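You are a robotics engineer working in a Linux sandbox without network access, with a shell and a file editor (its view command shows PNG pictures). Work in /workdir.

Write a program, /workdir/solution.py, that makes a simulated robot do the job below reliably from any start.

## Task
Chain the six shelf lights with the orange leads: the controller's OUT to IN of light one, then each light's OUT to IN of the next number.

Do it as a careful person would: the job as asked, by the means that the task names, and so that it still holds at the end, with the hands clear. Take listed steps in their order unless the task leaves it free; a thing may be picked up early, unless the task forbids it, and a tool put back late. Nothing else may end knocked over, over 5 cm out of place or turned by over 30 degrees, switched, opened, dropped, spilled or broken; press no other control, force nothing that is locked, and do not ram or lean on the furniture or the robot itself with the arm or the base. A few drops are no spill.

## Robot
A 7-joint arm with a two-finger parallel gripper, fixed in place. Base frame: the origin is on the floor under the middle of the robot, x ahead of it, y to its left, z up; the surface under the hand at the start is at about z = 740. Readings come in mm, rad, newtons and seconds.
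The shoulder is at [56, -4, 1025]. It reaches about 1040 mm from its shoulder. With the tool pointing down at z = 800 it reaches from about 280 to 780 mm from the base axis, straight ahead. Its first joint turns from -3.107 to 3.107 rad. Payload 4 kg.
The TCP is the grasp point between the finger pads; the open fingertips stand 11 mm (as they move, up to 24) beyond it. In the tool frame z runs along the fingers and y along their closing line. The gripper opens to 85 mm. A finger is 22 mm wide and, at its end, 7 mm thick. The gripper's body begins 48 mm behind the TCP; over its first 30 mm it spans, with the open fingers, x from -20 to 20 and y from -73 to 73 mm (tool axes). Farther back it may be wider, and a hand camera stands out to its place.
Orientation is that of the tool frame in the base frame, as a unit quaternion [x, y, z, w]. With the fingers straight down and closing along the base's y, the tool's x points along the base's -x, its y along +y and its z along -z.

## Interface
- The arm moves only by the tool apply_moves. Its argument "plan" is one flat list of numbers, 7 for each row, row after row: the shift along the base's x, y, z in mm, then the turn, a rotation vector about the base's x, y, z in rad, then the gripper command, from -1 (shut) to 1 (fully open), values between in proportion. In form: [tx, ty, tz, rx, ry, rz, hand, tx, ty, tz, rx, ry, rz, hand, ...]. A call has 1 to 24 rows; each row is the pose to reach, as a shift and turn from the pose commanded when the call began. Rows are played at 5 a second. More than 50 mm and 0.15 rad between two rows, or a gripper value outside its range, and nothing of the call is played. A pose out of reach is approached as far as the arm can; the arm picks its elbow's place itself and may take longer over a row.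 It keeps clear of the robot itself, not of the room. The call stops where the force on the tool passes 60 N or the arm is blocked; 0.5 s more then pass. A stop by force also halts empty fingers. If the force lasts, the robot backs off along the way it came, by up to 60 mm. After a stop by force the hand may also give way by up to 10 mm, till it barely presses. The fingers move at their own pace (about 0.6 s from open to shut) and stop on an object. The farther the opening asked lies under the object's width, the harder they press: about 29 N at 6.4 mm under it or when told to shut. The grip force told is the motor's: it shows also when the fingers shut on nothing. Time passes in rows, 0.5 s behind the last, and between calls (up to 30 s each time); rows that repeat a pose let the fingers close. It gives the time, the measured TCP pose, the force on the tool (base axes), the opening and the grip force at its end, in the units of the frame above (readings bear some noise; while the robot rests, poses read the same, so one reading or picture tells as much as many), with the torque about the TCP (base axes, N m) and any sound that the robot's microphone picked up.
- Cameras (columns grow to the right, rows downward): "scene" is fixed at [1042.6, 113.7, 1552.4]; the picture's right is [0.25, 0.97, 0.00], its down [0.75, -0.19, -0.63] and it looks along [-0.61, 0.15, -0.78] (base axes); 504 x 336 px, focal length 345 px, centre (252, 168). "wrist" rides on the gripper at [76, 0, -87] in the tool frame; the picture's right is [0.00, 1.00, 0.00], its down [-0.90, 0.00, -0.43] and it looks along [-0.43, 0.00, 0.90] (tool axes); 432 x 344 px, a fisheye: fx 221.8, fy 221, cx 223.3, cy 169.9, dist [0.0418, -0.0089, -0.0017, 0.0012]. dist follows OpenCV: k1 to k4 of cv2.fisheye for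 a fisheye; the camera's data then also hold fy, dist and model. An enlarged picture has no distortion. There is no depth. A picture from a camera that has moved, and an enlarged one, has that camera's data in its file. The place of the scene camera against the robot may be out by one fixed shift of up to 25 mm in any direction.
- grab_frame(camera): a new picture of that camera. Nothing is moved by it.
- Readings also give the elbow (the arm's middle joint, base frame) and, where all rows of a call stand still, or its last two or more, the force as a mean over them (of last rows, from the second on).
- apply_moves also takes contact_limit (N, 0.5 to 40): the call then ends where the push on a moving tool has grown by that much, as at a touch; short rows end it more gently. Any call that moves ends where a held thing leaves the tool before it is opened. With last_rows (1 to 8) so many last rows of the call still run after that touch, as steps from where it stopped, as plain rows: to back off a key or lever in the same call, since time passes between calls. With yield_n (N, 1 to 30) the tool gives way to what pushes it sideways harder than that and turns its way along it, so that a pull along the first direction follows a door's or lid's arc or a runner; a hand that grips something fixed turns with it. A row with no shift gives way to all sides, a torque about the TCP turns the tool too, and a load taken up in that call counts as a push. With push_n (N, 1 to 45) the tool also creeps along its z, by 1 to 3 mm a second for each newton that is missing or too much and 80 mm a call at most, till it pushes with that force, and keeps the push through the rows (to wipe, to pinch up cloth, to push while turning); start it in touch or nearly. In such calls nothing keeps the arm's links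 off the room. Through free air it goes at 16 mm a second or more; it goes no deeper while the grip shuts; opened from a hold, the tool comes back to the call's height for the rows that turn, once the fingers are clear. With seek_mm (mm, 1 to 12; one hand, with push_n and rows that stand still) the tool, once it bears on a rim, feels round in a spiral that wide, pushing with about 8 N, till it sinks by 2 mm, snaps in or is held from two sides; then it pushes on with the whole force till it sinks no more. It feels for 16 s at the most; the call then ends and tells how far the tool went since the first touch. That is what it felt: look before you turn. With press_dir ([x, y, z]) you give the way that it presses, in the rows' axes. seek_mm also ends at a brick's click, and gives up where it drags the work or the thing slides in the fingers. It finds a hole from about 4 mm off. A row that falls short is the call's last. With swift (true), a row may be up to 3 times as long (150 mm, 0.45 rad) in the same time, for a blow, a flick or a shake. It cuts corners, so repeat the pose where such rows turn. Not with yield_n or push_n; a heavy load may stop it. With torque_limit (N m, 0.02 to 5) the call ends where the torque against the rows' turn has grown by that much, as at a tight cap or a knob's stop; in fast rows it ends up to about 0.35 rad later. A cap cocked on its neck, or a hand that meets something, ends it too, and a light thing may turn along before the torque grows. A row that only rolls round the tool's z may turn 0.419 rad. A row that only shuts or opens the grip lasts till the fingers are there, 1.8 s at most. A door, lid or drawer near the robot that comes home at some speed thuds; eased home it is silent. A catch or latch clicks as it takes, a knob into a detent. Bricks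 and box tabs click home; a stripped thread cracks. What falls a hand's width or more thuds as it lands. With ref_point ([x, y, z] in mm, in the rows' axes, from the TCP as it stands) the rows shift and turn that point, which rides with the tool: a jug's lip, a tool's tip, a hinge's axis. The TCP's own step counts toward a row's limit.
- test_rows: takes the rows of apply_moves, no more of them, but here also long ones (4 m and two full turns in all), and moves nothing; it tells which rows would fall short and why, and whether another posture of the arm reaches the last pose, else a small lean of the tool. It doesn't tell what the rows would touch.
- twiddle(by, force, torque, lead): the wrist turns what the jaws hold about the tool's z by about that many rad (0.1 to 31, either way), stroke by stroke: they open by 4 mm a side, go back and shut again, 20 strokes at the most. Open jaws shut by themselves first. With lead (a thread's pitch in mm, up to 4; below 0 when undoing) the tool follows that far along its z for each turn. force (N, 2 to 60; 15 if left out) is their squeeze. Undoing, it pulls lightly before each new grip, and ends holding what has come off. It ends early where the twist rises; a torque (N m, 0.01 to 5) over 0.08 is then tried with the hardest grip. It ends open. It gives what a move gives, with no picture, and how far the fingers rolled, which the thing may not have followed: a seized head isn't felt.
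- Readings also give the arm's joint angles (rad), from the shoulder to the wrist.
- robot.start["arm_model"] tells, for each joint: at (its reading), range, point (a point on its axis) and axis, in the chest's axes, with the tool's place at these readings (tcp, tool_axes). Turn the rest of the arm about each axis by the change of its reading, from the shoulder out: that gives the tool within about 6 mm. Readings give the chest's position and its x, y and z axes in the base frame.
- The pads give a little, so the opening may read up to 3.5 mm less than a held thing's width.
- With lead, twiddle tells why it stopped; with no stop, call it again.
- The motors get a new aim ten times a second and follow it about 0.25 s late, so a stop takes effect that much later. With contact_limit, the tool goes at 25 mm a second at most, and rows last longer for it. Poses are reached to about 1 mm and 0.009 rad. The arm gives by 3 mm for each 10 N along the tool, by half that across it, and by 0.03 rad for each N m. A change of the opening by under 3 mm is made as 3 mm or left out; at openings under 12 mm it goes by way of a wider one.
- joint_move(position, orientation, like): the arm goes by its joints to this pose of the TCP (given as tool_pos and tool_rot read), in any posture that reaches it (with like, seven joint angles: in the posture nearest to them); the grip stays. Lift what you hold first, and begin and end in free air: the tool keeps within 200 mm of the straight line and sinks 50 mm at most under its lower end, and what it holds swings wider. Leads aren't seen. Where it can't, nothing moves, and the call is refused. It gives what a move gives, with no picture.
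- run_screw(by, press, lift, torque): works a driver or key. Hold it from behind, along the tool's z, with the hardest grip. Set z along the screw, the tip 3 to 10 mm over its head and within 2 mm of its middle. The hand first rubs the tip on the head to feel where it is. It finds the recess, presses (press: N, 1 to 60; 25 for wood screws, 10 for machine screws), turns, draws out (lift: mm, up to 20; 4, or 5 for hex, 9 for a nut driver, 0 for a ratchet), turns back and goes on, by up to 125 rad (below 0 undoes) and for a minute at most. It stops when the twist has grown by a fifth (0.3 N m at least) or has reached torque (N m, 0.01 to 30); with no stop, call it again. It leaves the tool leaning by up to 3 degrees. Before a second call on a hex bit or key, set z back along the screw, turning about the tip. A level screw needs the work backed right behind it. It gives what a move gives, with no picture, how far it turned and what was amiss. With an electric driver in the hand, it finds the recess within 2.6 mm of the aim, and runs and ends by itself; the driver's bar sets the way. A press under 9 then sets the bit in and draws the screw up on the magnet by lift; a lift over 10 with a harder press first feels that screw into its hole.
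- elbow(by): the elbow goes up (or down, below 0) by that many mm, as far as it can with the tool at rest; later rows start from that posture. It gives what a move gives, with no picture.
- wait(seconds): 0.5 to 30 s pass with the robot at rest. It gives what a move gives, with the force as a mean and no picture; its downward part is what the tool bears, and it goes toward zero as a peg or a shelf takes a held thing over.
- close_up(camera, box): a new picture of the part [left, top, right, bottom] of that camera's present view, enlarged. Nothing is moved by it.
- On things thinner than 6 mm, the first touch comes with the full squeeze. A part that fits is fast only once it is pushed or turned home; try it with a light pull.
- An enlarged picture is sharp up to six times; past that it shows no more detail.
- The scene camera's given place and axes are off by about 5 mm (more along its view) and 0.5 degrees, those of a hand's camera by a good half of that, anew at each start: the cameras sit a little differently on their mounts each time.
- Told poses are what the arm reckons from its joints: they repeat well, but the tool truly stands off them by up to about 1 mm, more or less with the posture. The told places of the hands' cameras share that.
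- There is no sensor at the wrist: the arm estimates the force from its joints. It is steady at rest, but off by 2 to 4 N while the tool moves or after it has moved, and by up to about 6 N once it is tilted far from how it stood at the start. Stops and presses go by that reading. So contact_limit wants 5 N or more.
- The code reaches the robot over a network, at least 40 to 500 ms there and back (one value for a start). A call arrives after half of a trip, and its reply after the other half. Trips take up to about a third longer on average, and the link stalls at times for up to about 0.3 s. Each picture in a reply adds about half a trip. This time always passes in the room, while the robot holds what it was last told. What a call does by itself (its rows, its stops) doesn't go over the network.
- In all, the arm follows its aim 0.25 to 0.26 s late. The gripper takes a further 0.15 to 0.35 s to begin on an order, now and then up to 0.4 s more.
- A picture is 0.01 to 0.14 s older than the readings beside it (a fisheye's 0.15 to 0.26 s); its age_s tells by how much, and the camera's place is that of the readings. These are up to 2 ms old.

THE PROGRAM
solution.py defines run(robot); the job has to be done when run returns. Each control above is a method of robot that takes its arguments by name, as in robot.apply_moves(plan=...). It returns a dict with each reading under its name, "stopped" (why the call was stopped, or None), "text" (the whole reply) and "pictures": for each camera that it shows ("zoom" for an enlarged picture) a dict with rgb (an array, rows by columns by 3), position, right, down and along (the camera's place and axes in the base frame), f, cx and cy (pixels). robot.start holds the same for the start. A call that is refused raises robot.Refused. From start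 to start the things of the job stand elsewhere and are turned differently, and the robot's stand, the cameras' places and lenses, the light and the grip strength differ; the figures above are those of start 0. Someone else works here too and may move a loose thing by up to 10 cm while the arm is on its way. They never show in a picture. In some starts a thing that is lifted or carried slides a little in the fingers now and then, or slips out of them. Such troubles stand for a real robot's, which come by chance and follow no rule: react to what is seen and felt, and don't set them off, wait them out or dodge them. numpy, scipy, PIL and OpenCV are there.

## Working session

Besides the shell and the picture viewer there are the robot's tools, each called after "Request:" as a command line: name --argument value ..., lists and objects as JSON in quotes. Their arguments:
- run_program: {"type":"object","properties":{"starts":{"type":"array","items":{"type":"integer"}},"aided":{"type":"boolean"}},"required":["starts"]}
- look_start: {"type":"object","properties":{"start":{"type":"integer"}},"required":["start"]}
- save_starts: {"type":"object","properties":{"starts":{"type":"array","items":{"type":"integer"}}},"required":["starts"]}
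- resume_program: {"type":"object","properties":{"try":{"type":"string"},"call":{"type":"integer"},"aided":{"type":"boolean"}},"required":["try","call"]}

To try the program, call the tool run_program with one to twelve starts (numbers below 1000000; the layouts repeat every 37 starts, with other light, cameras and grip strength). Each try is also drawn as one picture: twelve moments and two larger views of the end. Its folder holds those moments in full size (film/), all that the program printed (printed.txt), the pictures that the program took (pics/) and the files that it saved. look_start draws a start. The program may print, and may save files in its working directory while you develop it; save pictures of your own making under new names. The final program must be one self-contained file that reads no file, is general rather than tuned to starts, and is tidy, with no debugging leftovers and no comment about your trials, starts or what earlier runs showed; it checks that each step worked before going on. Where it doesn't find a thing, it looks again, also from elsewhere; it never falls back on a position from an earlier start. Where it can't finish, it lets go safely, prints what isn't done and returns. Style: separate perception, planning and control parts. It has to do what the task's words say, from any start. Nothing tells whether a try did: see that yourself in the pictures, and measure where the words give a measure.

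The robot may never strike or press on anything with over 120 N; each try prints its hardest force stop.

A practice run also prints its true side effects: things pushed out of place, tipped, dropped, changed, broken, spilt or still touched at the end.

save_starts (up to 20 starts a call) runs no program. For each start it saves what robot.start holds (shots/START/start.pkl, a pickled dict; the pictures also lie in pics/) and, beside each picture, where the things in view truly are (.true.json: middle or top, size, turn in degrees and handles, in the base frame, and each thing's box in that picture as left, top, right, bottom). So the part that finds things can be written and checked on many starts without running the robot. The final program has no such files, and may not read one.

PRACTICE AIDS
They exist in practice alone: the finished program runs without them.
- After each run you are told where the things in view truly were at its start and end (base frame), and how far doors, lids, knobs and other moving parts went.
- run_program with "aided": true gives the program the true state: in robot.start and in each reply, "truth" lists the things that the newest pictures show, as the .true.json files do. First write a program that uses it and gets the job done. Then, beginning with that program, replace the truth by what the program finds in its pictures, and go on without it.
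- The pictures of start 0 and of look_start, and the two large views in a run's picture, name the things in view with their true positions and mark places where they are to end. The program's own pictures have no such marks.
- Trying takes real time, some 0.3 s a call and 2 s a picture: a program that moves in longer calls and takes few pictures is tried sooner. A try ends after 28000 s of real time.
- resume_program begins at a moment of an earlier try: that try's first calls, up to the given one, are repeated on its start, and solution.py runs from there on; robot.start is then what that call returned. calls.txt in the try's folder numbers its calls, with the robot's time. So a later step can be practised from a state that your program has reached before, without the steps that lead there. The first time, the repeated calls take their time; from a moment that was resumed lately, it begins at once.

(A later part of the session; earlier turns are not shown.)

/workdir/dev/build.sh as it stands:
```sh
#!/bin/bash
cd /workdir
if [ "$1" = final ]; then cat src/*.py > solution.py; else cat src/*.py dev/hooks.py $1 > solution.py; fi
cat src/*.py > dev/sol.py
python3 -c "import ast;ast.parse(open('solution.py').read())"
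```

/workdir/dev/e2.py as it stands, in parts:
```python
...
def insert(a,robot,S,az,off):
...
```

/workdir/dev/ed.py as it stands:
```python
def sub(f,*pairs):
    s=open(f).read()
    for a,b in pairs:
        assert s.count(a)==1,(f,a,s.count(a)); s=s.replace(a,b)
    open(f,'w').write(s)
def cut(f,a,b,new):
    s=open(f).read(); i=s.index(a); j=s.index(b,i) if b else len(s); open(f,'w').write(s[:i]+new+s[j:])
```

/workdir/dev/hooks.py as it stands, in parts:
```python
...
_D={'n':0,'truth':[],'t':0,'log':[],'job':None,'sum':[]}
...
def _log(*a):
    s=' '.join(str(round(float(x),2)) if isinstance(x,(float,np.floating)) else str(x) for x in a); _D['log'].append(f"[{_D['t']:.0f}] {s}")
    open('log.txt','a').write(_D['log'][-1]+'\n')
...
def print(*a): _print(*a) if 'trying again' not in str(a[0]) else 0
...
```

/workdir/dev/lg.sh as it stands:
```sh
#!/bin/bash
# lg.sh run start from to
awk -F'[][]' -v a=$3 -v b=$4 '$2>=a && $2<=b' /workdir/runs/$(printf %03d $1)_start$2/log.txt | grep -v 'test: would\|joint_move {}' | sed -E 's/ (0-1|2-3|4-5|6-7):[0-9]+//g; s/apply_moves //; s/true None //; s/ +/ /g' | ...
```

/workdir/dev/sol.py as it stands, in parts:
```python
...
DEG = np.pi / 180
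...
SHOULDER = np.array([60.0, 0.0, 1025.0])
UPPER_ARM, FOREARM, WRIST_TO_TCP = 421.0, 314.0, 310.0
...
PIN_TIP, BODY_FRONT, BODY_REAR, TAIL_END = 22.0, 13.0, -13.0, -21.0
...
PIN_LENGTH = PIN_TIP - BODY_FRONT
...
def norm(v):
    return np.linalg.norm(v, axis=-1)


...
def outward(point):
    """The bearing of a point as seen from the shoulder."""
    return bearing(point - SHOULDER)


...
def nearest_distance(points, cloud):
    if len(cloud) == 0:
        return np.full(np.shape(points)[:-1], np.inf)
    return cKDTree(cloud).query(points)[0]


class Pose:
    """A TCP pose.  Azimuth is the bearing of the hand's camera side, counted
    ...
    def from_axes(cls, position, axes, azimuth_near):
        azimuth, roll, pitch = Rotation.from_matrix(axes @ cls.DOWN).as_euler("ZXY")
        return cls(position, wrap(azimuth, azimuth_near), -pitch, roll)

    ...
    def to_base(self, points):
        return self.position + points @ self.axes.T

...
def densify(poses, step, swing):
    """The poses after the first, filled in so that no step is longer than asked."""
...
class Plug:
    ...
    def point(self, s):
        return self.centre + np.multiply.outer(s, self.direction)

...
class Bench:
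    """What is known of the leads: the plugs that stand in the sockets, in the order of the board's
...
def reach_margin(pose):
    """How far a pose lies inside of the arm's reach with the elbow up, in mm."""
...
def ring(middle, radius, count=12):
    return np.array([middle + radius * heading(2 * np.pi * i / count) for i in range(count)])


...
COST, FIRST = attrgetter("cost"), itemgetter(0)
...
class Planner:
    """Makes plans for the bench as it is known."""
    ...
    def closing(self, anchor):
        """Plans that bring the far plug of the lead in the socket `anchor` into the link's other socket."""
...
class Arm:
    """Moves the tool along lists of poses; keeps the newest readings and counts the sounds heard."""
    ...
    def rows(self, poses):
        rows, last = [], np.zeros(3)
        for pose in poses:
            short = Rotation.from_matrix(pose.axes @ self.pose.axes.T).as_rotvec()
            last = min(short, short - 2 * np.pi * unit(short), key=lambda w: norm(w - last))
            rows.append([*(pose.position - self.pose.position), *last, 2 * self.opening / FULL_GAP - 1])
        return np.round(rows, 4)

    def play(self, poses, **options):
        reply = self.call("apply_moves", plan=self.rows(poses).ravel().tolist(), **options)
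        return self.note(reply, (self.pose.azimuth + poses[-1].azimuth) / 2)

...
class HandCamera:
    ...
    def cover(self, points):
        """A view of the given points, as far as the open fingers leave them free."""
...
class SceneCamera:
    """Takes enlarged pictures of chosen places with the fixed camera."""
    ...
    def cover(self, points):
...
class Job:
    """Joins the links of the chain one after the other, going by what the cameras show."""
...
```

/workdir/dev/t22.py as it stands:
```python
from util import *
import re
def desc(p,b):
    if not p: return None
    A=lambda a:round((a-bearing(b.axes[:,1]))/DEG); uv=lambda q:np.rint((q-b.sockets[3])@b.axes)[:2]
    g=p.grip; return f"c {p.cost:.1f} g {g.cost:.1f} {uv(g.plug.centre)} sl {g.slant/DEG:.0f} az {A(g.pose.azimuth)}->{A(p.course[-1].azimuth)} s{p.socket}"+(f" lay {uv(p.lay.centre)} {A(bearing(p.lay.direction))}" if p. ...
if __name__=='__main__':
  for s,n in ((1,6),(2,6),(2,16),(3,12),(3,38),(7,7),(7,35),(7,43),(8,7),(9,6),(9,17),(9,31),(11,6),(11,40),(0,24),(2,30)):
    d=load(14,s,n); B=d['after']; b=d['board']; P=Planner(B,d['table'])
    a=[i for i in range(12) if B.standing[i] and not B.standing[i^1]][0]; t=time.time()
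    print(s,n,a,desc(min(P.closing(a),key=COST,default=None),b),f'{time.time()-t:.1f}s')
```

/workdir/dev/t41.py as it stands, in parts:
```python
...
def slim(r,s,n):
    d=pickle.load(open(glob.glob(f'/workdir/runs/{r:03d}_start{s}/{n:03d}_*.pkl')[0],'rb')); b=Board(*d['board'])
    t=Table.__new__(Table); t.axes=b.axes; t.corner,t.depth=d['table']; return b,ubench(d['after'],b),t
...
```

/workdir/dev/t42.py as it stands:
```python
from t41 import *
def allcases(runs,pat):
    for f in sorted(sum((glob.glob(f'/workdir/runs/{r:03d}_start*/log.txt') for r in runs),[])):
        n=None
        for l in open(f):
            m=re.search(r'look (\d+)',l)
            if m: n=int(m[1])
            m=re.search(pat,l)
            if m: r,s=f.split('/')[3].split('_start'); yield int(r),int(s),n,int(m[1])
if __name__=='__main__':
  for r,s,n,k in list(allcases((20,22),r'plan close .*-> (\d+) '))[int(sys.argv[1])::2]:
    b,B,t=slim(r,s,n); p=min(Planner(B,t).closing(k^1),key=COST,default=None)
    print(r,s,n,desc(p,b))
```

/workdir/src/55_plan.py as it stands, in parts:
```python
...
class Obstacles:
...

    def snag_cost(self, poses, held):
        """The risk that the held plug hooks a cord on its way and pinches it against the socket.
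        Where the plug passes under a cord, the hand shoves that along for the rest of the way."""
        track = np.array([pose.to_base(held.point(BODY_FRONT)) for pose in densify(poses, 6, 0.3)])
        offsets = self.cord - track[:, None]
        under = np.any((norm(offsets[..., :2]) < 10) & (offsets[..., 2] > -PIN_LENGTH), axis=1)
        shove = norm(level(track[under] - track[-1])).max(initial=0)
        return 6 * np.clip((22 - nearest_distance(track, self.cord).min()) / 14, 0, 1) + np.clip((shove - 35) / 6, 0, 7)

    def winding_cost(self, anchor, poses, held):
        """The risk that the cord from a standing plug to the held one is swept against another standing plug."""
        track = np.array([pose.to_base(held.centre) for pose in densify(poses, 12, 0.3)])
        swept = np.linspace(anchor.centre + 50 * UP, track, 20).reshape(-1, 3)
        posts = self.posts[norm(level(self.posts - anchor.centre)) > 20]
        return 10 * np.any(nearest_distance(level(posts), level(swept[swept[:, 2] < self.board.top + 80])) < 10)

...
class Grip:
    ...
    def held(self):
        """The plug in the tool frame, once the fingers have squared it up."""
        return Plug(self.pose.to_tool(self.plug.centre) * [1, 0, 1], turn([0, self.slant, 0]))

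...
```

```bash
cd /workdir/dev; (python3 t41.py 0 > /tmp/a0 & python3 t41.py 1 > /tmp/a1; wait); diff <(sort -n /tmp/b0 /tmp/b1 | sed 's/ [0-9]*s$//') <(sort -n /tmp/a0 /tmp/a1| sed 's/ [0-9]*s$//') | grep '^[<>]' | sed 's/\. / /g; s/ \+/ /g; s/\.\]/]/g'
```

```text
< 21 11106 mid [278 25 116] c 9.0 30 az 1->93 s11 lay [428 -36] -127 snag 4 at h 110 last 77
> 21 11106 mid [278 25 116] c 9.7 30 az 1->90 s10 lay [447 -95] -117 snag 46 at h 49 last 77
< 22 14800 mid [276 52 108] c 5.9 30 az 23->68 s11 lay [442 -14] -120 snag 19 at h 101 last 76
> 22 14800 mid [276 52 108] c 5.9 30 az 23->68 s11 lay [458 19] -110 snag 35 at h 94 last 76
< 24 14811 mid [278 55 97] c 8.9 35 az -97->78 s11 lay [363 -93] -151 snag 19 at h 76 last 77
> 24 14811 mid [278 55 97] c 10.2 35 az -97->78 s11 lay [363 -93] -151 snag 19 at h 76 last 77
```

```bash
cd /workdir && cat > /tmp/e.py <<'E'
import sys; sys.path.insert(0,'dev')
from ed import *
cut('src/55_plan.py','    def snag_cost(self','    def winding_cost','''    def snag_cost(self, poses, held):
        """The risk that the held plug hooks a cord on its way and pinches it against the
        socket, or that it goes through the loop of a cord and draws that tight."""
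        track = np.array([pose.to_base(held.point(BODY_FRONT)) for pose in densify(poses, 6, 0.3)])
        cost = 6 * np.clip((22 - nearest_distance(track, self.cord).min()) / 14, 0, 1)
        for cord in self.cords:
            offsets = cord - track[:, None]
            under = np.any((norm(offsets[..., :2]) < 10) & (offsets[..., 2] > -PIN_LENGTH), axis=1)
            spans = norm(offsets[np.argmax(under):, [0, -1], :2]).sum(axis=1)
            if under.any() and spans.max() > spans[0] + 15:
                cost += 10 * np.clip((spans.max() - 150) / 50, 0, 1)
        return cost

''')
E
python3 /tmp/e.py; grep -c "def winding_cost" src/55_plan.py; dev/build.sh; cd dev; (python3 t42.py 0 > /tmp/d0 & python3 t42.py 1 > /tmp/d1; wait); paste <(sort -n /tmp/c0 /tmp/c1) <(sort -n /tmp/d0 /tmp/d1) | sed -E 's/ g [0-9.]+ \[[^]]*\]//g' | awk '{ if ($15-$5>0.8) print }' | cut -c1-120 | head -30;  (python3 t41.py 0 > /tmp/a0 & python3 t41.py 1 > /tmp/a1; wait); diff <(sort -n /tmp/b0 /tmp/b1 | sed 's/ [0-9]*s$//') <(sort -n /tmp/a0 /tmp/a1| sed 's/ [0-9]*s$//') | grep '^[<>]' | sed 's/\. / /g; s/ \+/ /g; s/\.\]/]/g'
```

```text
1
22 14809 34 c 1.8 sl -42 az -76->18 s7	22 14809 34 c 7.8 sl -42 az -76->18 s7
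< 21 11106 mid [278 25 116] c 9.0 30 az 1->93 s11 lay [428 -36] -127 snag 4 at h 110 last 77
> 21 11106 mid [278 25 116] c 9.1 30 az 1->102 s10 lay [436 115] -57 snag 28 at h 98 last 77
< 22 14800 mid [276 52 108] c 5.9 30 az 23->68 s11 lay [442 -14] -120 snag 19 at h 101 last 76
> 22 14800 mid [276 52 108] c 5.9 30 az 23->68 s11 lay [458 19] -110 snag 35 at h 94 last 76
< 24 14811 mid [278 55 97] c 8.9 35 az -97->78 s11 lay [363 -93] -151 snag 19 at h 76 last 77
> 24 14811 mid [278 55 97] c 10.3 35 az -97->78 s11 lay [457 16] -111 snag 21 at h 94 last 77
```

```bash
cd /workdir; N=20 W=150 dev/lg.sh 22 14800 318 420; echo; N=44 W=150 dev/lg.sh 22 14809 590 790 | grep -v "contact_limit': 6\|down 14"
```

```text
[318] BOARD MOVED [-1.4 -0.5 0. ] 0.46
[318] look 13 4 x........... (-74,37,13)-0:12 (436,255,6)-(533,-18,6):1 (427,158,6)-(394,-128,6):1 (-1,-147,6)-(282,-196,6):1 (19,-76,6)-(304,-110,6):
[318] plan close 0.27 grip [-74 37 13] pitch 28 c 0.12 slant -42 az -65 roll 0 -> 1 az 8 aside 0 spot None
[328] aim 14 [ 1. -0.3 -0. ] err [ 2.3 -0.2 1. ] tilt 62/61
[344] held 15 [-1.7 0. 20.5] -42 true (array([-2.8, -0.1, 23. ]), 1) gap 12.1
[349] {'contact_limit': 6} [379.8, 518.4, 816.3] F [-0.4, -0.9, 2.9] gap 12.1 ["stopped in row 13
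[349] down 14 6 True [-0.2 -0.1 -3.2]
[354] down 10 None False [-0.3 -0.5 -6.2]
[357] {'contact_limit': 24.0} [386.5, 515.3, 810.5] F [0.2, 0.8, 1.1] gap 12.1 ["stopped in row 12
[357] down 40 24.0 True [ 0.6 0.5 -3.3]
[362] {'contact_limit': 40.0} [388.7, 518.8, 800.9] F [-2.1, -3.6, 5.9] gap 12.1 ["stopped in row 22
[362] down 40 40.0 True [ 2.2 3.5 -9.6]
[362] FAIL the plug has given way in the fingers (array([388.7, 518.8, 800.9]), 12.1)
[364] {'contact_limit': 8} [388.7, 518.8, 801.0] F [-0.8, -2.2, -1.4] gap 12.1 ["stopped in row 4
[380] look 16 5 xx.......... 1-0:15 (436,255,6)-(533,-18,6):1 (427,158,6)-(394,-128,6):1 (-1,-147,6)-(282,-196,6):1 (19,-76,6)-(304,-110,6):1 strays [
[380] plan press 0.09 grip [-1 91 52] pitch 88 c 0.09 slant 35 az -87 roll -1 -> 1 az -87 aside [] spot None
[392] aim 17 [-1.5 0.7 0. ] err [-1.5 1.6 -0.6] tilt 2/3
[403] {'contact_limit': 40.0} [400.6, 520.4, 801.9] F [1.1, -1.8, 3.7] gap 12.1 ['heard: snap', "stopped in row 22
[403] down 40 40.0 True [ 0. -0.4 -7.7]

[592] {'contact_limit': 24.0} [584.2, 417.3, 805.3] F [-2.3, -1.1, 2.9] gap 12.0 ['heard: snap', "stopped in row 17
[592] down 40 24.0 True [-0.3 0.3 -7.6]
[607] look 29 4 xxxxxxx..... (223,-72,9)-6:7 (427,185,6)-(479,-98,6):1 (450,252,6)-(411,-34,6):1 strays []
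[607] plan close 2.21 grip [223 -72 9] pitch 6 c 1.03 slant -60 az -16 roll 0 -> 7 az 18 aside 22 spot None
[616] aim 30 [-0.6 0.2 -0. ] err [ 0.7 0.6 -0.1] tilt 84/86
[622] FAIL the fingers did not close on the plug's body (array([546.7, 228.7, 769. ]), 17.2)
[638] look 31 5 xxxxxxx..... 6-(223,-73,10):11 (427,185,6)-(479,-98,6):1 (450,252,6)-(411,-34,6):1 strays []
[638] plan close 2.18 grip [223 -73 10] pitch 8 c 0.89 slant -52 az -15 roll 0 -> 7 az -6 aside 22 spot None
[648] aim 32 [-0.8 0.6 -0. ] err [ 0.1 0.8 -0.3] tilt 82/84
[663] held 33 [ 1.2 -0. 25.5] -52 true (array([ 0.8, 0.2, 26.3]), 2) gap 16.8
[673] down 10 None False [-0.1 0.9 -6.7]
[676] {'contact_limit': 24.0} [513.3, 330.0, 807.6] F [-1.7, -2.0, 2.0] gap 16.8 ["stopped in row 13
[676] down 40 24.0 True [ 1.8 1.2 -3. ]
[681] {'contact_limit': 40.0} [518.5, 333.9, 798.1] F [-3.6, -4.8, 4.1] gap 16.8 ["stopped in row 23
[681] down 40 40.0 True [ 5.2 3.9 -9.5]
[681] FAIL the plug has given way in the fingers (array([518.5, 333.9, 798.1]), 16.8)
[683] {'contact_limit': 8} [519.3, 334.8, 800.5] F [0.0, -1.0, 2.6] gap 16.8 ["stopped in row 4
[698] look 34 5 xxxxxxx..... 6-(124,-14,43):8 (427,185,6)-(479,-98,6):1 (450,252,6)-(411,-34,6):1 strays []
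[698] plan close 1.85 grip [124 -14 43] pitch 1 c 1.02 slant -42 az -76 roll 0 -> 7 az 30 aside 22 spot None
[710] aim 35 [-0.8 -0.1 -0. ] err [ 0.5 -0.7 -0.8] tilt 89/90
[726] held 36 [ 3.1 -0. 25.2] -42 true (array([ 3. , -0.2, 26.1]), 1) gap 12.0
[736] down 10 None False [-0.7 0.2 -6.8]
[739] {'contact_limit': 24.0} [521.3, 321.9, 805.3] F [0.3, -1.2, 0.8] gap 12.0 ['heard: snap', "stopped in row 12
[739] down 40 24.0 True [-0.5 -0.3 -7. ]
[752] look 37 4 xxxxxxxx.... (427,185,6)-(479,-98,6):1 (450,252,6)-(411,-34,6):1 strays []
[752] plan fetch 1.12 grip [479 -98 6] pitch 0 c 0.48 slant 90 az -170 roll 0 -> None az -90 aside 10 spot ([437, -127], -90)
[773] aim 38 [ 1.3 0.6 -0. ] -
```

```bash
cd /workdir && cat > dev/x_pinch1.py <<'E'

_pc=Bench.pinches_cord
def _pin(s,k):
    _D['pc']=_D.get('pc',0)+1
    if _D['pc']==2: _log('PINCH',k); _D['kinds']+=f'|{k}'; return True
    return _pc(s,k)
Bench.pinches_cord=_pin
Job.open_links=property(lambda s:[l for l in (0,) if l not in s.bench.arches or {0,1}-s.snapped])
E
dev/build.sh dev/x_pinch1.py
```

```text
(no output)
```

Request:
run_program --starts '[14803,14805,14807,14811]' --aided true

```text
start 14803: the program ran to its end; ended at 297 s after 197 calls; force stops 0; side effects: none; picture: runs/025_start14803/film.png
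truly, at the start (base frame, mm): orange lead middle [343.0, 497.0, 744.0]; orange plug middle [238.0, 397.0, 746.0], turned -47.0 degrees; orange plug middle [449.0, 596.0, 746.0], turned -47.0 degrees; orange lead middle [497.0, 154.0, 744.0]; orange plug middle [585.0, 39.0, 746.0], turned 39.0 degrees; orange plug middle [428.0, 280.0, 746.0], turned 22.0 degrees; orange lead middle [441.0, 221.0, 744.0]; orange plug middle [547.0, 122.0, 746.0], turned 45.0 degrees; orange plug middle [340.0, 324.0, 746.0], turned 39.0 degrees; orange lead middle [519.0, 225.0, 744.0]; orange plug middle [623.0, 125.0, 746.0], turned 46.0 degrees; orange plug middle [414.0, 325.0, 746.0], turned 46.0 degrees; orange lead middle [851.0, 202.0, 744.0]; orange plug middle [725.0, 130.0, 746.0], turned -60.0 degrees; orange plug middle [975.0, 277.0, 746.0], turned -58.0 degrees; orange lead middle [772.0, 81.0, 744.0]
truly, at the end (base frame, mm): orange lead middle [525.0, 553.0, 843.0]; orange plug middle [498.0, 496.0, 790.0], turned -172.0 degrees; orange plug middle [559.0, 548.0, 788.0], turned -151.0 degrees; orange lead middle [497.0, 154.0, 744.0]; orange plug middle [585.0, 39.0, 746.0], turned 39.0 degrees; orange plug middle [428.0, 280.0, 746.0], turned 22.0 degrees; orange lead middle [441.0, 221.0, 744.0]; orange plug middle [547.0, 122.0, 746.0], turned 45.0 degrees; orange plug middle [340.0, 324.0, 746.0], turned 39.0 degrees; orange lead middle [519.0, 225.0, 744.0]; orange plug middle [623.0, 125.0, 746.0], turned 46.0 degrees; orange plug middle [414.0, 325.0, 746.0], turned 46.0 degrees; orange lead middle [851.0, 202.0, 744.0]; orange plug middle [725.0, 130.0, 746.0], turned -60.0 degrees; orange plug middle [975.0, 277.0, 746.0], turned -58.0 degrees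; orange lead middle [772.0, 81.0, 744.0]
real 254 sim 290.0 [] oc|1r {'snap': 2} ['250:plug does not come o', 'board']

start 14805: the program ran to its end; ended at 456 s after 326 calls; force stops 0; side effects: none; picture: runs/025_start14805/film.png
truly, at the start (base frame, mm): orange lead middle [245.0, 545.0, 744.0]; orange plug middle [120.0, 471.0, 746.0], turned -59.0 degrees; orange plug middle [369.0, 619.0, 746.0], turned -59.0 degrees; orange lead middle [327.0, 253.0, 744.0]; orange plug middle [430.0, 151.0, 746.0], turned 45.0 degrees; orange plug middle [225.0, 355.0, 746.0], turned 45.0 degrees; orange lead middle [354.0, 275.0, 744.0]; orange plug middle [458.0, 173.0, 746.0], turned 46.0 degrees; orange plug middle [251.0, 376.0, 746.0], turned 46.0 degrees; orange lead middle [378.0, 310.0, 744.0]; orange plug middle [481.0, 207.0, 746.0], turned 45.0 degrees; orange plug middle [276.0, 412.0, 746.0], turned 45.0 degrees; orange lead middle [607.0, 165.0, 744.0]; orange plug middle [495.0, 72.0, 746.0], turned -50.0 degrees; orange plug middle [718.0, 258.0, 746.0], turned -50.0 degrees; orange lead middle [762.0, 227.0, 744.0]
truly, at the end (base frame, mm): orange lead middle [440.0, 568.0, 864.0]; orange plug middle [473.0, 584.0, 788.0], turned 72.0 degrees; orange plug middle [409.0, 535.0, 790.0], turned -25.0 degrees; orange lead middle [327.0, 253.0, 744.0]; orange plug middle [430.0, 151.0, 746.0], turned 45.0 degrees; orange plug middle [225.0, 355.0, 746.0], turned 45.0 degrees; orange lead middle [354.0, 275.0, 744.0]; orange plug middle [458.0, 173.0, 746.0], turned 46.0 degrees; orange plug middle [251.0, 376.0, 746.0], turned 46.0 degrees; orange lead middle [378.0, 310.0, 744.0]; orange plug middle [481.0, 207.0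, 746.0], turned 45.0 degrees; orange plug middle [276.0, 412.0, 746.0], turned 45.0 degrees; orange lead middle [607.0, 165.0, 744.0]; orange plug middle [495.0, 72.0, 746.0], turned -50.0 degrees; orange plug middle [718.0, 258.0, 746.0], turned -50.0 degrees; orange lead middle [762.0, 227.0, 744.0]
real 423 sim 448.6 [] oco|1fc {'snap': 3, 'pop': 1, 'thud': 1} ["177:plug's way is blocke", '330:plug does not come o', 'board']

start 14807: the program ran to its end; ended at 526 s after 347 calls; force stops 0; side effects: none; picture: runs/025_start14807/film.png
truly, at the start (base frame, mm): orange lead middle [282.0, 573.0, 744.0]; orange plug middle [195.0, 458.0, 746.0], turned -37.0 degrees; orange plug middle [370.0, 688.0, 746.0], turned -37.0 degrees; orange lead middle [350.0, 287.0, 744.0]; orange plug middle [444.0, 177.0, 746.0], turned 40.0 degrees; orange plug middle [257.0, 398.0, 746.0], turned 40.0 degrees; orange lead middle [363.0, 335.0, 744.0]; orange plug middle [466.0, 233.0, 746.0], turned 45.0 degrees; orange plug middle [261.0, 438.0, 746.0], turned 45.0 degrees; orange lead middle [392.0, 366.0, 744.0]; orange plug middle [501.0, 271.0, 746.0], turned 49.0 degrees; orange plug middle [284.0, 462.0, 746.0], turned 49.0 degrees; orange lead middle [629.0, 281.0, 745.0]; orange plug middle [515.0, 191.0, 746.0], turned -50.0 degrees; orange plug middle [746.0, 365.0, 748.0], turned -55.0 degrees; orange lead middle [728.0, 358.0, 744.0]
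truly, at the end (base frame, mm): orange lead middle [410.0, 582.0, 814.0]; orange plug middle [355.0, 559.0, 788.0], turned 53.0 degrees; orange plug middle [405.0, 622.0, 788.0], turned -104.0 degrees; orange lead middle [350.0, 287.0, 744.0]; orange plug middle [444.0, 177.0, 746.0], turned 40.0 degrees; orange plug middle [257.0, 398.0, 746.0], turned 40.0 degrees; orange lead middle [363.0, 335.0, 744.0]; orange plug middle [466.0, 233.0, 746.0], turned 45.0 degrees; orange plug middle [257.0, 433.0, 746.0], turned 50.0 degrees; orange lead middle [388.0, 361.0, 744.0]; orange plug middle [501.0, 271.0, 746.0], turned 49.0 degrees; orange plug middle [268.0, 442.0, 746.0], turned 57.0 degrees; orange lead middle [630.0, 279.0, 745.0]; orange plug middle [515.0, 191.0, 746.0], turned -54.0 degrees; orange plug middle [746.0, 365.0, 748.0], turned -55.0 degrees; orange lead middle [728.0, 358.0, 744.0]
real 556 sim 518.7 [] forc|0rrc {'snap': 2} ['board']

start 14811: the program ran to its end; ended at 713 s after 506 calls; force stops 0; side effects: none; picture: runs/025_start14811/film.png
truly, at the start (base frame, mm): orange lead middle [402.0, 510.0, 744.0]; orange plug middle [317.0, 393.0, 746.0], turned -36.0 degrees; orange plug middle [488.0, 627.0, 746.0], turned -36.0 degrees; orange lead middle [503.0, 211.0, 744.0]; orange plug middle [599.0, 102.0, 746.0], turned 41.0 degrees; orange plug middle [408.0, 320.0, 746.0], turned 41.0 degrees; orange lead middle [505.0, 264.0, 744.0]; orange plug middle [607.0, 162.0, 746.0], turned 45.0 degrees; orange plug middle [403.0, 367.0, 746.0], turned 45.0 degrees; orange lead middle [530.0, 290.0, 744.0]; orange plug middle [633.0, 188.0, 746.0], turned 45.0 degrees; orange plug middle [428.0, 392.0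, 746.0], turned 45.0 degrees; orange lead middle [869.0, 226.0, 743.0]; orange plug middle [741.0, 157.0, 746.0], turned -60.0 degrees; orange plug middle [992.0, 301.0, 746.0], turned -54.0 degrees; orange lead middle [764.0, 158.0, 746.0]
truly, at the end (base frame, mm): orange lead middle [568.0, 572.0, 816.0]; orange plug middle [514.0, 527.0, 788.0], turned 31.0 degrees; orange plug middle [575.0, 578.0, 788.0], turned 18.0 degrees; orange lead middle [488.0, 215.0, 746.0]; orange plug middle [587.0, 112.0, 748.0], turned 44.0 degrees; orange plug middle [390.0, 321.0, 746.0], turned 44.0 degrees; orange lead middle [505.0, 264.0, 744.0]; orange plug middle [607.0, 162.0, 746.0], turned 45.0 degrees; orange plug middle [403.0, 367.0, 746.0], turned 45.0 degrees; orange lead middle [530.0, 290.0, 744.0]; orange plug middle [633.0, 188.0, 746.0], turned 45.0 degrees; orange plug middle [428.0, 392.0, 746.0], turned 45.0 degrees; orange lead middle [869.0, 226.0, 743.0]; orange plug middle [741.0, 157.0, 746.0], turned -60.0 degrees; orange plug middle [992.0, 301.0, 746.0], turned -54.0 degrees; orange lead middle [764.0, 158.0, 746.0]
real 831 sim 707.6 [] foc|0rcrkc {'snap': 3, 'pop': 1} ['board', 'board', 'board', 'board', '504:plug does not find i']
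```

```bash
cd /workdir && F="contact_limit': 6\|down 14\|down 40\|aim"; N=14 W=130 dev/lg.sh 25 14803 205 300 | grep -v "$F"; echo; N=44 W=130 dev/lg.sh 25 14805 145 460 | grep -v "$F"; echo; N=30 W=130 dev/lg.sh 25 14807 320 420 | grep -v "$F"; echo;  N=70 W=130 dev/lg.sh 25 14811 305 720 | grep -v "$F\|down 10"
```

```text
[206] down 10 None False [-0.3 -0.2 -6.7]
[210] {'contact_limit': 24.0} [481.7, 482.8, 796.6] F [-1.5, -1.7, 3.5] gap 12.0 ['heard: snap', "stopped in row 17
[226] look 9 4 xx.......... 1-0:12 (493,263,6)-(413,-13,6):1 (515,-158,7)-(447,121,6):1 (94,-111,6)-(372,-177,6):1 (287,-143,6)-(0
[226] PINCH 1
[226] plan relay 3.02 grip [ 0 91 48] pitch 87 c 0.1 slant 55 az 141 roll 1 -> None az 121 aside 0 spot ([-77, 0], -225)
[250] FAIL the plug does not come out (array([485.6, 493.7, 809.4]), 12.0)
[290] BOARD MOVED [-1.5 5.4 0. ] -0.74
[290] look 11 5 xx.......... (495,265,6)-(419,-13,6):1 (523,-157,7)-(450,122,6):1 (101,-114,6)-(380,-177,6):1 (294,-144,6)-(7,-143

[157] look 6 4 .x.......... 1-(-163,-64,6):7 (388,-165,6)-(410,122,6):1 (522,4,6)-(402,264,6):2 (280,-82,6)-(-7,-86,6):1 (1,-129,6
[157] plan close 5.25 grip [-163 -64 6] pitch 0 c 0.52 slant -42 az -33 roll 0 -> 0 az -62 aside 0 spot None
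[177] {} [252.0, 488.4, 767.3] F [-1.0, 0.8, 25.4] gap 12.5 ['heard: pop, thud', 'stopped in row 17: the arm was blocked']
[177] FAIL the plug's way is blocked (array([252. , 488.4, 767.3]), 12.5)
[200] look 8 5 ............ (388,-165,6)-(410,122,6):1 (522,4,6)-(402,264,6):2 (280,-82,6)-(-7,-86,6):1 (1,-129,6)-(289,-122,6):1 
[217] look 9 3 ............ (388,-165,6)-(410,122,6):1 (522,4,6)-(402,264,6):2 (280,-82,6)-(-7,-86,6):1 (1,-129,6)-(289,-122,6):1 
[230] look 10 4 ............ (52,130,37)-(-87,-47,11):5 (388,-165,6)-(410,122,6):1 (522,4,6)-(402,264,6):2 (280,-82,6)-(-7,-86,6):
[230] plan open 4.14 grip [-87 -47 11] pitch 21 c 0.09 slant 35 az 116 roll 0 -> 1 az -72 aside 0 spot ([-146, -61], 136)
[274] held 12 [ 0.7 -0. 19.9] 35 true (array([ 2.3, -0.2, 21. ]), 1) gap 12.0
[285] down 10 None False [ 1.1 0. -6.3]
[289] {'contact_limit': 24.0} [418.3, 524.1, 807.0] F [1.6, -0.7, 2.9] gap 12.0 ['heard: snap', "stopped in row 16
[308] look 13 4 .x.......... 1-(-105,-49,8):11 (388,-165,6)-(410,122,6):1 (522,4,6)-(402,264,6):2 (280,-82,6)-(-7,-86,6):1 (1,-129
[308] PINCH 1
[308] plan fetch 1.91 grip [ 0 90 49] pitch 87 c 0.1 slant 55 az 112 roll -3 -> None az -23 aside 10 spot ([-104, 113], -23)
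[330] FAIL the plug does not come out (array([390.9, 537.9, 809.6]), 12.0)
[365] BOARD MOVED [-1.4 5.1 0. ] -0.77
[365] look 15 5 .x.......... (-96,-53,8)-1:11 (395,-164,6)-(413,123,6):1 (527,6,6)-(404,265,6):2 (287,-83,6)-(-1,-91,6):1 (8,-134,
[365] plan close 7.33 grip [-96 -53 8] pitch -3 c 2.02 slant -68 az 16 roll 0 -> 0 az -61 aside 0 spot None
[391] held 17 [-1.4 0. 23.8] -68 true (array([-2.6, -0.5, 25.3]), 3) gap 12.0
[402] down 10 None False [ 0.5 1.1 -5.9]
[406] {'contact_limit': 24.0} [451.5, 590.7, 800.1] F [-4.4, 0.2, 1.8] gap 12.0 ['heard: snap', "stopped in row 17
[423] look 18 4 xx.......... (395,-164,6)-(413,123,6):1 (527,6,6)-(404,265,6):2 (287,-83,6)-(-1,-91,6):1 (8,-134,6)-(296,-123,6):1
[435] look 19 4 xx.......... (395,-164,6)-(413,123,6):1 (527,6,6)-(404,265,6):2 (287,-83,6)-(-1,-91,6):1 (8,-134,6)-(296,-123,6):1
[449] look 20 4 xx.......... (287,-83,6)-(-1,-91,6):8 (395,-164,6)-(413,123,6):1 (527,6,6)-(404,265,6):2 (8,-134,6)-(296,-123,6):1

[321] {'contact_limit': 40.0} [448.9, 664.6, 802.8] F [-0.4, -1.5, 6.8] gap 12.0 ["stopped in row 24
[339] look 13 4 xx.......... (41,-169,6)-(327,-199,6):1 (304,-143,6)-(16,-138,6):1 (15,-104,6)-(303,-91,6):1 (369,-137,6)-(414,147
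[339] PINCH 0
[339] plan relay 6.88 grip [ 9 170 50] pitch 85 c 0.16 slant 40 az 138 roll -2 -> None az 65 aside 0 spot ([-118, -25], 98)
[396] BOARD MOVED [-29.2 -31.5 0. ] 10.94
[396] look 15 4 .x.......... 1-(-101,113,6):13 (8,-99,6)-(284,-182,6):1 (271,-123,6)-(-11,-64,6):1 (-5,-30,6)-(280,-72,6):1 (336,-
[396] plan relay 4.25 grip [-101 113 6] pitch 0 c 0.48 slant -90 az 15 roll 0 -> None az -79 aside 0 spot ([-138, -40], -219)

[317] BOARD MOVED [-0.1 0. 0. ] -0.02
[317] look 11 4 xx.......... 1-0:14 (325,-107,6)-(36,-109,6):1 (346,-157,8)-(60,-151,6):2 (496,266,6)-(423,-12,6):1 (392,135,6)-(4
[317] PINCH 0
[317] plan relay 7.18 grip [ 7 170 49] pitch 89 c 0.09 slant 40 az 133 roll 0 -> None az 67 aside 0 spot ([-115, -28], 98)
[338] {} [572.0, 586.4, 870.8] F [0.8, 4.8, 4.6] gap 11.9 ['heard: pop']
[373] BOARD MOVED [-3.7 -3. 0. ] 1.28
[373] look 13 4 .x.......... (-98,-7,12)-1:8 (322,-106,6)-(33,-102,6):1 (342,-156,8)-(56,-144,6):2 (501,263,6)-(422,-13,6):1 (394,
[373] plan close 5.45 grip [-98 -7 12] pitch 30 c 0.13 slant 42 az 97 roll 0 -> 0 az 123 aside 0 spot None
[398] held 15 [ 2.2 0. 21. ] 42 true (array([-0.5, -1.1, 23. ]), 13) gap 11.9
[412] {'contact_limit': 24.0} [564.4, 581.4, 812.2] F [1.1, 2.5, 6.0] gap 11.9 ["stopped in row 14
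[415] {'contact_limit': 24.0} [564.4, 581.3, 812.2] F [0.5, 3.7, 5.1] gap 11.9 ["stopped in row 14
[428] {'contact_limit': 24.0} [564.1, 581.3, 812.2] F [1.8, 4.8, 4.0] gap 11.9 ["stopped in row 14
[431] {'contact_limit': 24.0} [564.2, 581.6, 812.0] F [1.0, 4.1, 5.6] gap 11.9 ["stopped in row 13
[444] {'contact_limit': 24.0} [564.2, 581.4, 811.9] F [3.0, 4.3, 6.1] gap 11.9 ["stopped in row 13
[447] {'contact_limit': 24.0} [564.6, 581.6, 812.0] F [2.7, 5.3, 5.9] gap 11.9 ["stopped in row 13
[504] FAIL the plug does not find its socket (array([566.3, 588.4, 814.7]), 11.9)
[533] look 16 5 .x.......... (-85,72,9)-1:11 (322,-106,6)-(33,-102,6):1 (342,-156,8)-(56,-144,6):2 (501,263,6)-(422,-13,6):1 (394,
[533] plan relay 6.33 grip [-85 72 9] pitch -1 c 0.19 slant -108 az 44 roll 0 -> None az 3 aside 0 spot ([-20, -109], -155)
[570] look 18 4 .x.......... (322,-106,6)-(33,-102,6):1 (342,-156,8)-(56,-144,6):2 (501,263,6)-(422,-13,6):1 (394,135,6)-(434,-140
[585] look 19 5 .x.......... (-24,-65,6)-1:13 (322,-106,6)-(33,-102,6):1 (342,-156,8)-(56,-144,6):2 (501,263,6)-(422,-13,6):1 (394
[585] plan rake 0.0 grip [-24 -65 6] pitch 0 c 0.0 slant 0 az -83 roll 0 -> None az -83 aside 55 spot ([-79, -64], -136)
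[629] look 20 4 .x.......... 1-(-59,-37,6):12 (322,-106,6)-(33,-102,6):1 (342,-156,8)-(56,-144,6):2 (501,263,6)-(422,-13,6):1 (394
[629] plan close 9.12 grip [-59 -37 6] pitch 0 c 2.02 slant -68 az 36 roll 0 -> 0 az 63 aside 0 spot None
[653] held 22 [-1.1 -0. 22.9] -68 true (array([-0.7, -0.3, 23.6]), 0) gap 11.9
[672] {'contact_limit': 24.0} [583.1, 557.8, 797.8] F [1.6, 0.8, 2.5] gap 11.9 ['heard: snap', "stopped in row 18
[687] look 23 4 xx.......... 1-0:20 (322,-106,6)-(33,-102,6):1 (342,-156,8)-(56,-144,6):2 (501,263,6)-(422,-13,6):1 (394,135,6)-(4
[697] look 24 4 xx.......... (322,-106,6)-(33,-102,6):1 (342,-156,8)-(56,-144,6):2 (501,263,6)-(422,-13,6):1 (394,135,6)-(434,-140
[708] look 25 4 xx.......... (393,133,6)-(434,-140,6):1 (322,-106,6)-(33,-102,6):1 (342,-156,8)-(56,-144,6):2 (501,263,6)-(422,-13
```

```bash
cd /workdir; awk -F'[][]' '$2>=150 && $2<=182' runs/025_start14805/log.txt | cut -c1-220; awk '$2>160 && $2<182' runs/025_start14805/calls.txt | cut -c1-120 | tr '\n' ';'; ls runs/025_start14805/film; cd dev; cat > t43.py <<'E'
from t41 import *
b,B,t=slim(25,14805,6); p=min(Planner(B,t).closing(1),key=COST); print(desc(p,b))
for q in p.course: print(q.position,q.angles/DEG,round(outward(q.position)/DEG),round(reach_margin(q)))
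D=densify(p.course,14,.115)
for i,q in enumerate(D[:24:2]):
    w=q.position-WRIST_TO_TCP*q.axes[:,2]-SHOULDER; print(2*i+1,q.position,q.angles/DEG,w,round(norm(w)))
E
python3 t43.py
```

```text
[157] look 6 4 .x.......... 1-(-163,-64,6):7 (388,-165,6)-(410,122,6):1 (522,4,6)-(402,264,6):2 (280,-82,6)-(-7,-86,6):1 (1,-129,6)-(289,-122,6):1 (-3,-163,6)-(285,-158,6):1 strays []
[157] plan close 5.25 grip [-163  -64    6] pitch 0 c 0.52 slant -42 az -33 roll 0 -> 0 az -62 aside 0 spot None
[167]  aim 7 [-1.1  0.3 -0. ] err [-0.2  0.4  0.4] tilt 90/89
[177]    apply_moves {} [252.0, 488.4, 767.3] F [-1.0, 0.8, 25.4] gap 12.5 ['heard: pop, thud', 'stopped in row 17: the arm was blocked']
[177] FAIL the plug's way is blocked (array([252. , 488.4, 767.3]), 12.5)
116 160.9 s test_rows;117 164.0 s apply_moves;118 164.2 s test_rows;119 166.9 s apply_moves;120 167.1 s close_up;121 168.7 s apply_moves;122 170.0 s apply_moves;123 171.9 s apply_moves;124 173.4 s apply_moves;125 177.3 s apply_moves;126 180.3 s apply_moves;00_0s.png
01_14s.png
02_38s.png
03_65s.png
04_90s.png
05_119s.png
06_148s.png
07_190s.png
08_238s.png
09_299s.png
10_375s.png
11_456s.png
c 5.2 g 0.5 [-163.  -64.] sl -42 az -33->-62 s0
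[199.8 541.2 765.7] [ 11.2 -48.    0. ] 76 34
[207.8 540.9 790.7] [ 11.2 -48.    0. ] 75 32
[290.  535.  963.9] [ 11.2 -20.    0. ] 67 39
[374.3 556.5 964.2] [-3.1  0.   0. ] 61 41
[453.8 574.  961.5] [-17.4  20.    0. ] 56 17
[452.3 584.5 842.1] [-17.4  42.    0. ] 56 50
[452.3 584.5 827.1] [-17.4  42.    0. ] 56 51
1 [203.8 541.  778.2] [ 11.2 -48.    0. ] [369.8 585.6 -39.4] 694
3 [213.6 540.5 803. ] [ 11.2 -46.    0. ] [372.4 583.6  -6.6] 692
5 [225.4 539.6 827.8] [ 11.2 -42.    0. ] [368.9 579.8  33.1] 688
7 [237.1 538.8 852.5] [ 11.2 -38.    0. ] [364.4 575.7  71.8] 685
9 [248.9 537.9 877.3] [ 11.2 -34.    0. ] [358.9 571.5 109.3] 684
11 [260.6 537.1 902. ] [ 11.2 -30.    0. ] [352.7 567.1 145.5] 683
13 [272.4 536.2 926.7] [ 11.2 -26.    0. ] [345.7 562.5 180.4] 684
15 [284.1 535.4 951.5] [ 11.2 -22.    0. ] [338.  557.9 213.9] 686
17 [302.  538.1 963.9] [  9.1 -17.1   0. ] [332.2 552.5 235.1] 686
19 [326.1 544.2 964. ] [  5.  -11.4   0. ] [327.3 549.6 242.9] 684
21 [350.2 550.4 964.1] [ 1.  -5.7  0. ] [321.1 550.9 247.6] 684
23 [374.3 556.5 964.2] [-3.1  0.   0. ] [314.3 556.5 249.2] 686
```

```bash
cd /workdir && cat > dev/x_exp.py <<'E'

def run(robot):
    np.set_printoptions(precision=2)
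    arm=Arm(robot); arm.opening=0; s=robot.start
    print(s['tool_pos'],s['joint angles'],s['elbow'])
    print([j['range'] for j in s['arm_model']['joints']] if 'arm_model' in s and 'joints' in s['arm_model'] else list(s))
    arm.pose=Pose.from_axes(arm.pose.position,arm.pose.axes,0.2)
    W=[Pose(np.array(p),*(np.array(a)*DEG)) for p,a in (([207.8,540.9,790.7],[11.2,-48,0]),([290,535,963.9],[11.2,-20,0]),([374.3,556.5,964.2],[-3.1,0,0]))]
    D=densify([arm.pose,*W],14,.115)
    print(robot.test_rows(plan=arm.rows(D).ravel().tolist())['text'][:300])
    for i in range(0,len(D),2):
        r=arm.play(D[i:i+2]); print(i+2,r['time'],r['tool_pos'],r['joint angles'],r['elbow'],r['ft_force'],r['stopped'])
        if r['stopped']: break
E
dev/build.sh dev/x_exp.py
```

```text
(no output)
```

Request:
resume_program --try "025_start14805" --call 124

```text
start 14805: the program ran to its end; ended at 181 s after 7 calls; force stops 0; side effects: lc lead1 b is still touched; lc lead1 is still touched; picture: runs/026_start14805/film.png
truly, at the start (base frame, mm): orange lead middle [245.0, 545.0, 744.0]; orange plug middle [120.0, 471.0, 746.0], turned -59.0 degrees; orange plug middle [369.0, 619.0, 746.0], turned -59.0 degrees; orange lead middle [327.0, 253.0, 744.0]; orange plug middle [430.0, 151.0, 746.0], turned 45.0 degrees; orange plug middle [225.0, 355.0, 746.0], turned 45.0 degrees; orange lead middle [354.0, 275.0, 744.0]; orange plug middle [458.0, 173.0, 746.0], turned 46.0 degrees; orange plug middle [251.0, 376.0, 746.0], turned 46.0 degrees; orange lead middle [378.0, 310.0, 744.0]; orange plug middle [481.0, 207.0, 746.0], turned 45.0 degrees; orange plug middle [276.0, 412.0, 746.0], turned 45.0 degrees; orange lead middle [607.0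, 165.0, 744.0]; orange plug middle [495.0, 72.0, 746.0], turned -50.0 degrees; orange plug middle [718.0, 258.0, 746.0], turned -50.0 degrees; orange lead middle [762.0, 227.0, 744.0]
truly, at the end (base frame, mm): orange lead middle [358.0, 537.0, 870.0]; orange plug middle [249.0, 523.0, 834.0], turned 101.0 degrees; orange lead middle [327.0, 253.0, 744.0]; orange plug middle [430.0, 151.0, 746.0], turned 45.0 degrees; orange plug middle [225.0, 355.0, 746.0], turned 45.0 degrees; orange lead middle [354.0, 275.0, 744.0]; orange plug middle [458.0, 173.0, 746.0], turned 46.0 degrees; orange plug middle [251.0, 376.0, 746.0], turned 46.0 degrees; orange lead middle [378.0, 310.0, 744.0]; orange plug middle [481.0, 207.0, 746.0], turned 45.0 degrees; orange plug middle [276.0, 412.0, 746.0], turned 45.0 degrees; orange lead middle [607.0, 165.0, 744.0]; orange plug middle [495.0, 72.0, 746.0], turned -50.0 degrees; orange plug middle [718.0, 258.0, 746.0], turned -50.0 degrees; orange lead middle [762.0, 227.0, 744.0]; orange plug middle [710.0, 92.0, 746.0], turned -21.0 degrees
[198.5, 541.8, 765.7] [0.929, 1.377, -0.304, 0.679, -0.319, 1.674, -0.82] [311.9, 327.1, 1106.9]
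['stopped', 'text', 'time', 'tool_pos', 'tool_rot', 'ft_force', 'mean force', 'moment', 'finger_gap', 'finger_force', 'joint angles', 'elbow', "joints allow a turn about the tool's z of", 'chest position', 'chest axes', 'pictures', 'arm_model']
every row is in reach
2 174.7 [208.6, 541.0, 791.2] [0.92, 1.342, -0.302, 0.665, -0.318, 1.714, -0.836] [312.9, 322.0, 1122.1] [0.8, 1.1, -0.3] None
4 175.7 [218.7, 539.9, 815.4] [0.918, 1.265, -0.288, 0.714, -0.297, 1.691, -0.841] [308.1, 314.9, 1152.8] [-0.2, 0.0, -0.9] None
6 176.8 [231.2, 539.6, 840.0] [0.922, 1.199, -0.271, 0.735, -0.276, 1.684, -0.855] [300.9, 307.8, 1179.0] [1.0, -1.0, 1.9] None
8 177.9 [243.8, 537.4, 863.4] [0.922, 1.148, -0.257, 0.737, -0.257, 1.698, -0.866] [295.9, 301.9, 1199.0] [2.7, -2.2, -2.8] None
10 179.0 [252.0, 532.5, 871.4] [0.915, 1.129, -0.248, 0.74, -0.248, 1.709, -0.873] [295.9, 296.8, 1205.9] [4.5, -3.5, -16.5] None
12 180.7 [255.0, 528.0, 861.0] [0.948, 1.129, -0.216, 0.738, -0.204, 1.705, -0.88] [286.1, 305.0, 1206.1] [1.1, -2.3, -6.9] stopped in row 2: the arm was blocked; the commanded pose is now the measured one
```

```bash
cd /workdir && ls runs/026_start14805/film; python3 -c "
import cv2
a=cv2.imread('runs/026_start14805/film.png'); print(a.shape)
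import glob
for f in sorted(glob.glob('runs/026_start14805/film/*'))[-1:]: print(cv2.imread(f).shape)"
```

```text
00_0s.png
01_11s.png
02_27s.png
03_41s.png
04_59s.png
05_71s.png
06_90s.png
07_102s.png
08_125s.png
09_140s.png
10_167s.png
11_181s.png
(1000, 1280, 3)
(400, 640, 3)
```

View /workdir/runs/026_start14805/film.png

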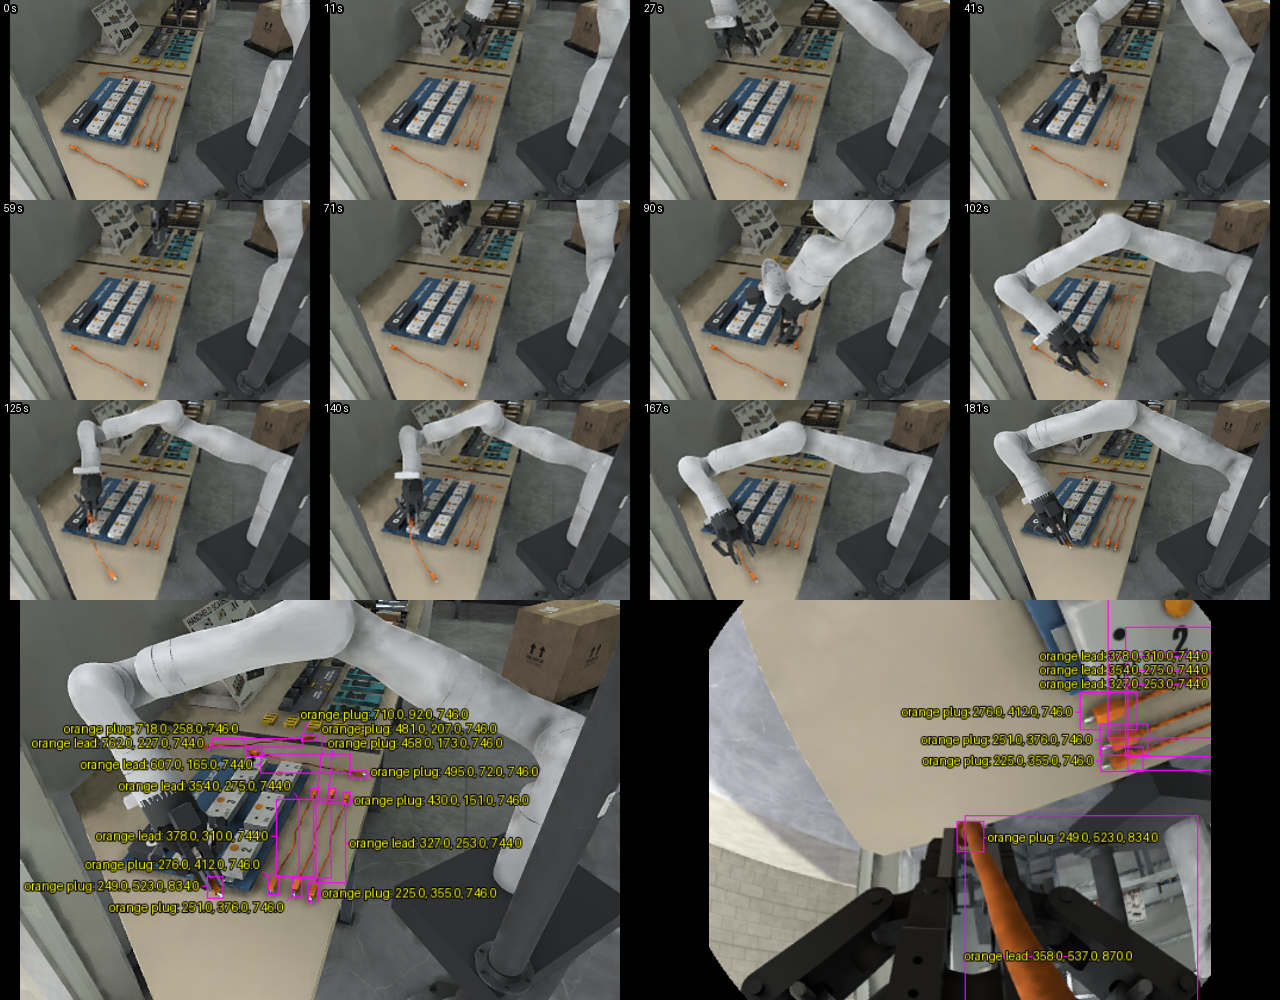

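```bash
cd /workdir && cat > dev/x_exp.py <<'E'

def run(robot):
    arm=Arm(robot); arm.opening=0; sc=SceneCamera(arm); ims=[]
    def pic():
        ims.append(cv2.resize(sc.cover(ring(np.array([330,545,850.]),170)).picture['rgb'],(480,400)))
    arm.pose=Pose.from_axes(arm.pose.position,arm.pose.axes,0.2)
    W=[Pose(np.array(p),*(np.array(a)*DEG)) for p,a in (([207.8,540.9,790.7],[11.2,-48,0]),([290,535,963.9],[11.2,-20,0]),([374.3,556.5,964.2],[-3.1,0,0]))]
    D=densify([arm.pose,*W],14,.115); pic()
    r=arm.play(D[:6]); pic()
    r=arm.play(D[6:],contact_limit=11); print(r['tool_pos'],r['ft_force'],r['moment'],r['stopped']); pic()
    cv2.imwrite('x.png',np.hstack(ims)[...,::-1])
E
dev/build.sh dev/x_exp.py
```

```text
(no output)
```

Request:
resume_program --try "025_start14805" --call 124

```text
start 14805: the program ran to its end; ended at 179 s after 6 calls; force stops 0; side effects: lc lead1 b is still touched; lc lead1 is still touched; picture: runs/027_start14805/film.png
truly, at the start (base frame, mm): orange lead middle [245.0, 545.0, 744.0]; orange plug middle [120.0, 471.0, 746.0], turned -59.0 degrees; orange plug middle [369.0, 619.0, 746.0], turned -59.0 degrees; orange lead middle [327.0, 253.0, 744.0]; orange plug middle [430.0, 151.0, 746.0], turned 45.0 degrees; orange plug middle [225.0, 355.0, 746.0], turned 45.0 degrees; orange lead middle [354.0, 275.0, 744.0]; orange plug middle [458.0, 173.0, 746.0], turned 46.0 degrees; orange plug middle [251.0, 376.0, 746.0], turned 46.0 degrees; orange lead middle [378.0, 310.0, 744.0]; orange plug middle [481.0, 207.0, 746.0], turned 45.0 degrees; orange plug middle [276.0, 412.0, 746.0], turned 45.0 degrees; orange lead middle [607.0, 165.0, 744.0]; orange plug middle [495.0, 72.0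, 746.0], turned -50.0 degrees; orange plug middle [718.0, 258.0, 746.0], turned -50.0 degrees; orange lead middle [762.0, 227.0, 744.0]
truly, at the end (base frame, mm): orange lead middle [350.0, 542.0, 872.0]; orange plug middle [234.0, 533.0, 845.0], turned 100.0 degrees; orange lead middle [327.0, 253.0, 744.0]; orange plug middle [430.0, 151.0, 746.0], turned 45.0 degrees; orange plug middle [225.0, 355.0, 746.0], turned 45.0 degrees; orange lead middle [354.0, 275.0, 744.0]; orange plug middle [458.0, 173.0, 746.0], turned 46.0 degrees; orange plug middle [251.0, 376.0, 746.0], turned 46.0 degrees; orange lead middle [378.0, 310.0, 744.0]; orange plug middle [481.0, 207.0, 746.0], turned 45.0 degrees; orange plug middle [276.0, 412.0, 746.0], turned 45.0 degrees; orange lead middle [607.0, 165.0, 744.0]; orange plug middle [495.0, 72.0, 746.0], turned -50.0 degrees; orange plug middle [718.0, 258.0, 746.0], turned -50.0 degrees; orange lead middle [762.0, 227.0, 744.0]; orange plug middle [710.0, 92.0, 746.0], turned -21.0 degrees
[247.5, 535.4, 867.1] [2.2, -2.7, -1.7] [0.19, 0.44, -0.17] stopped in row 4: the force on the tool changed by as much as was asked; the commanded pose now lies on the row's line, as far along as the tool got
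```

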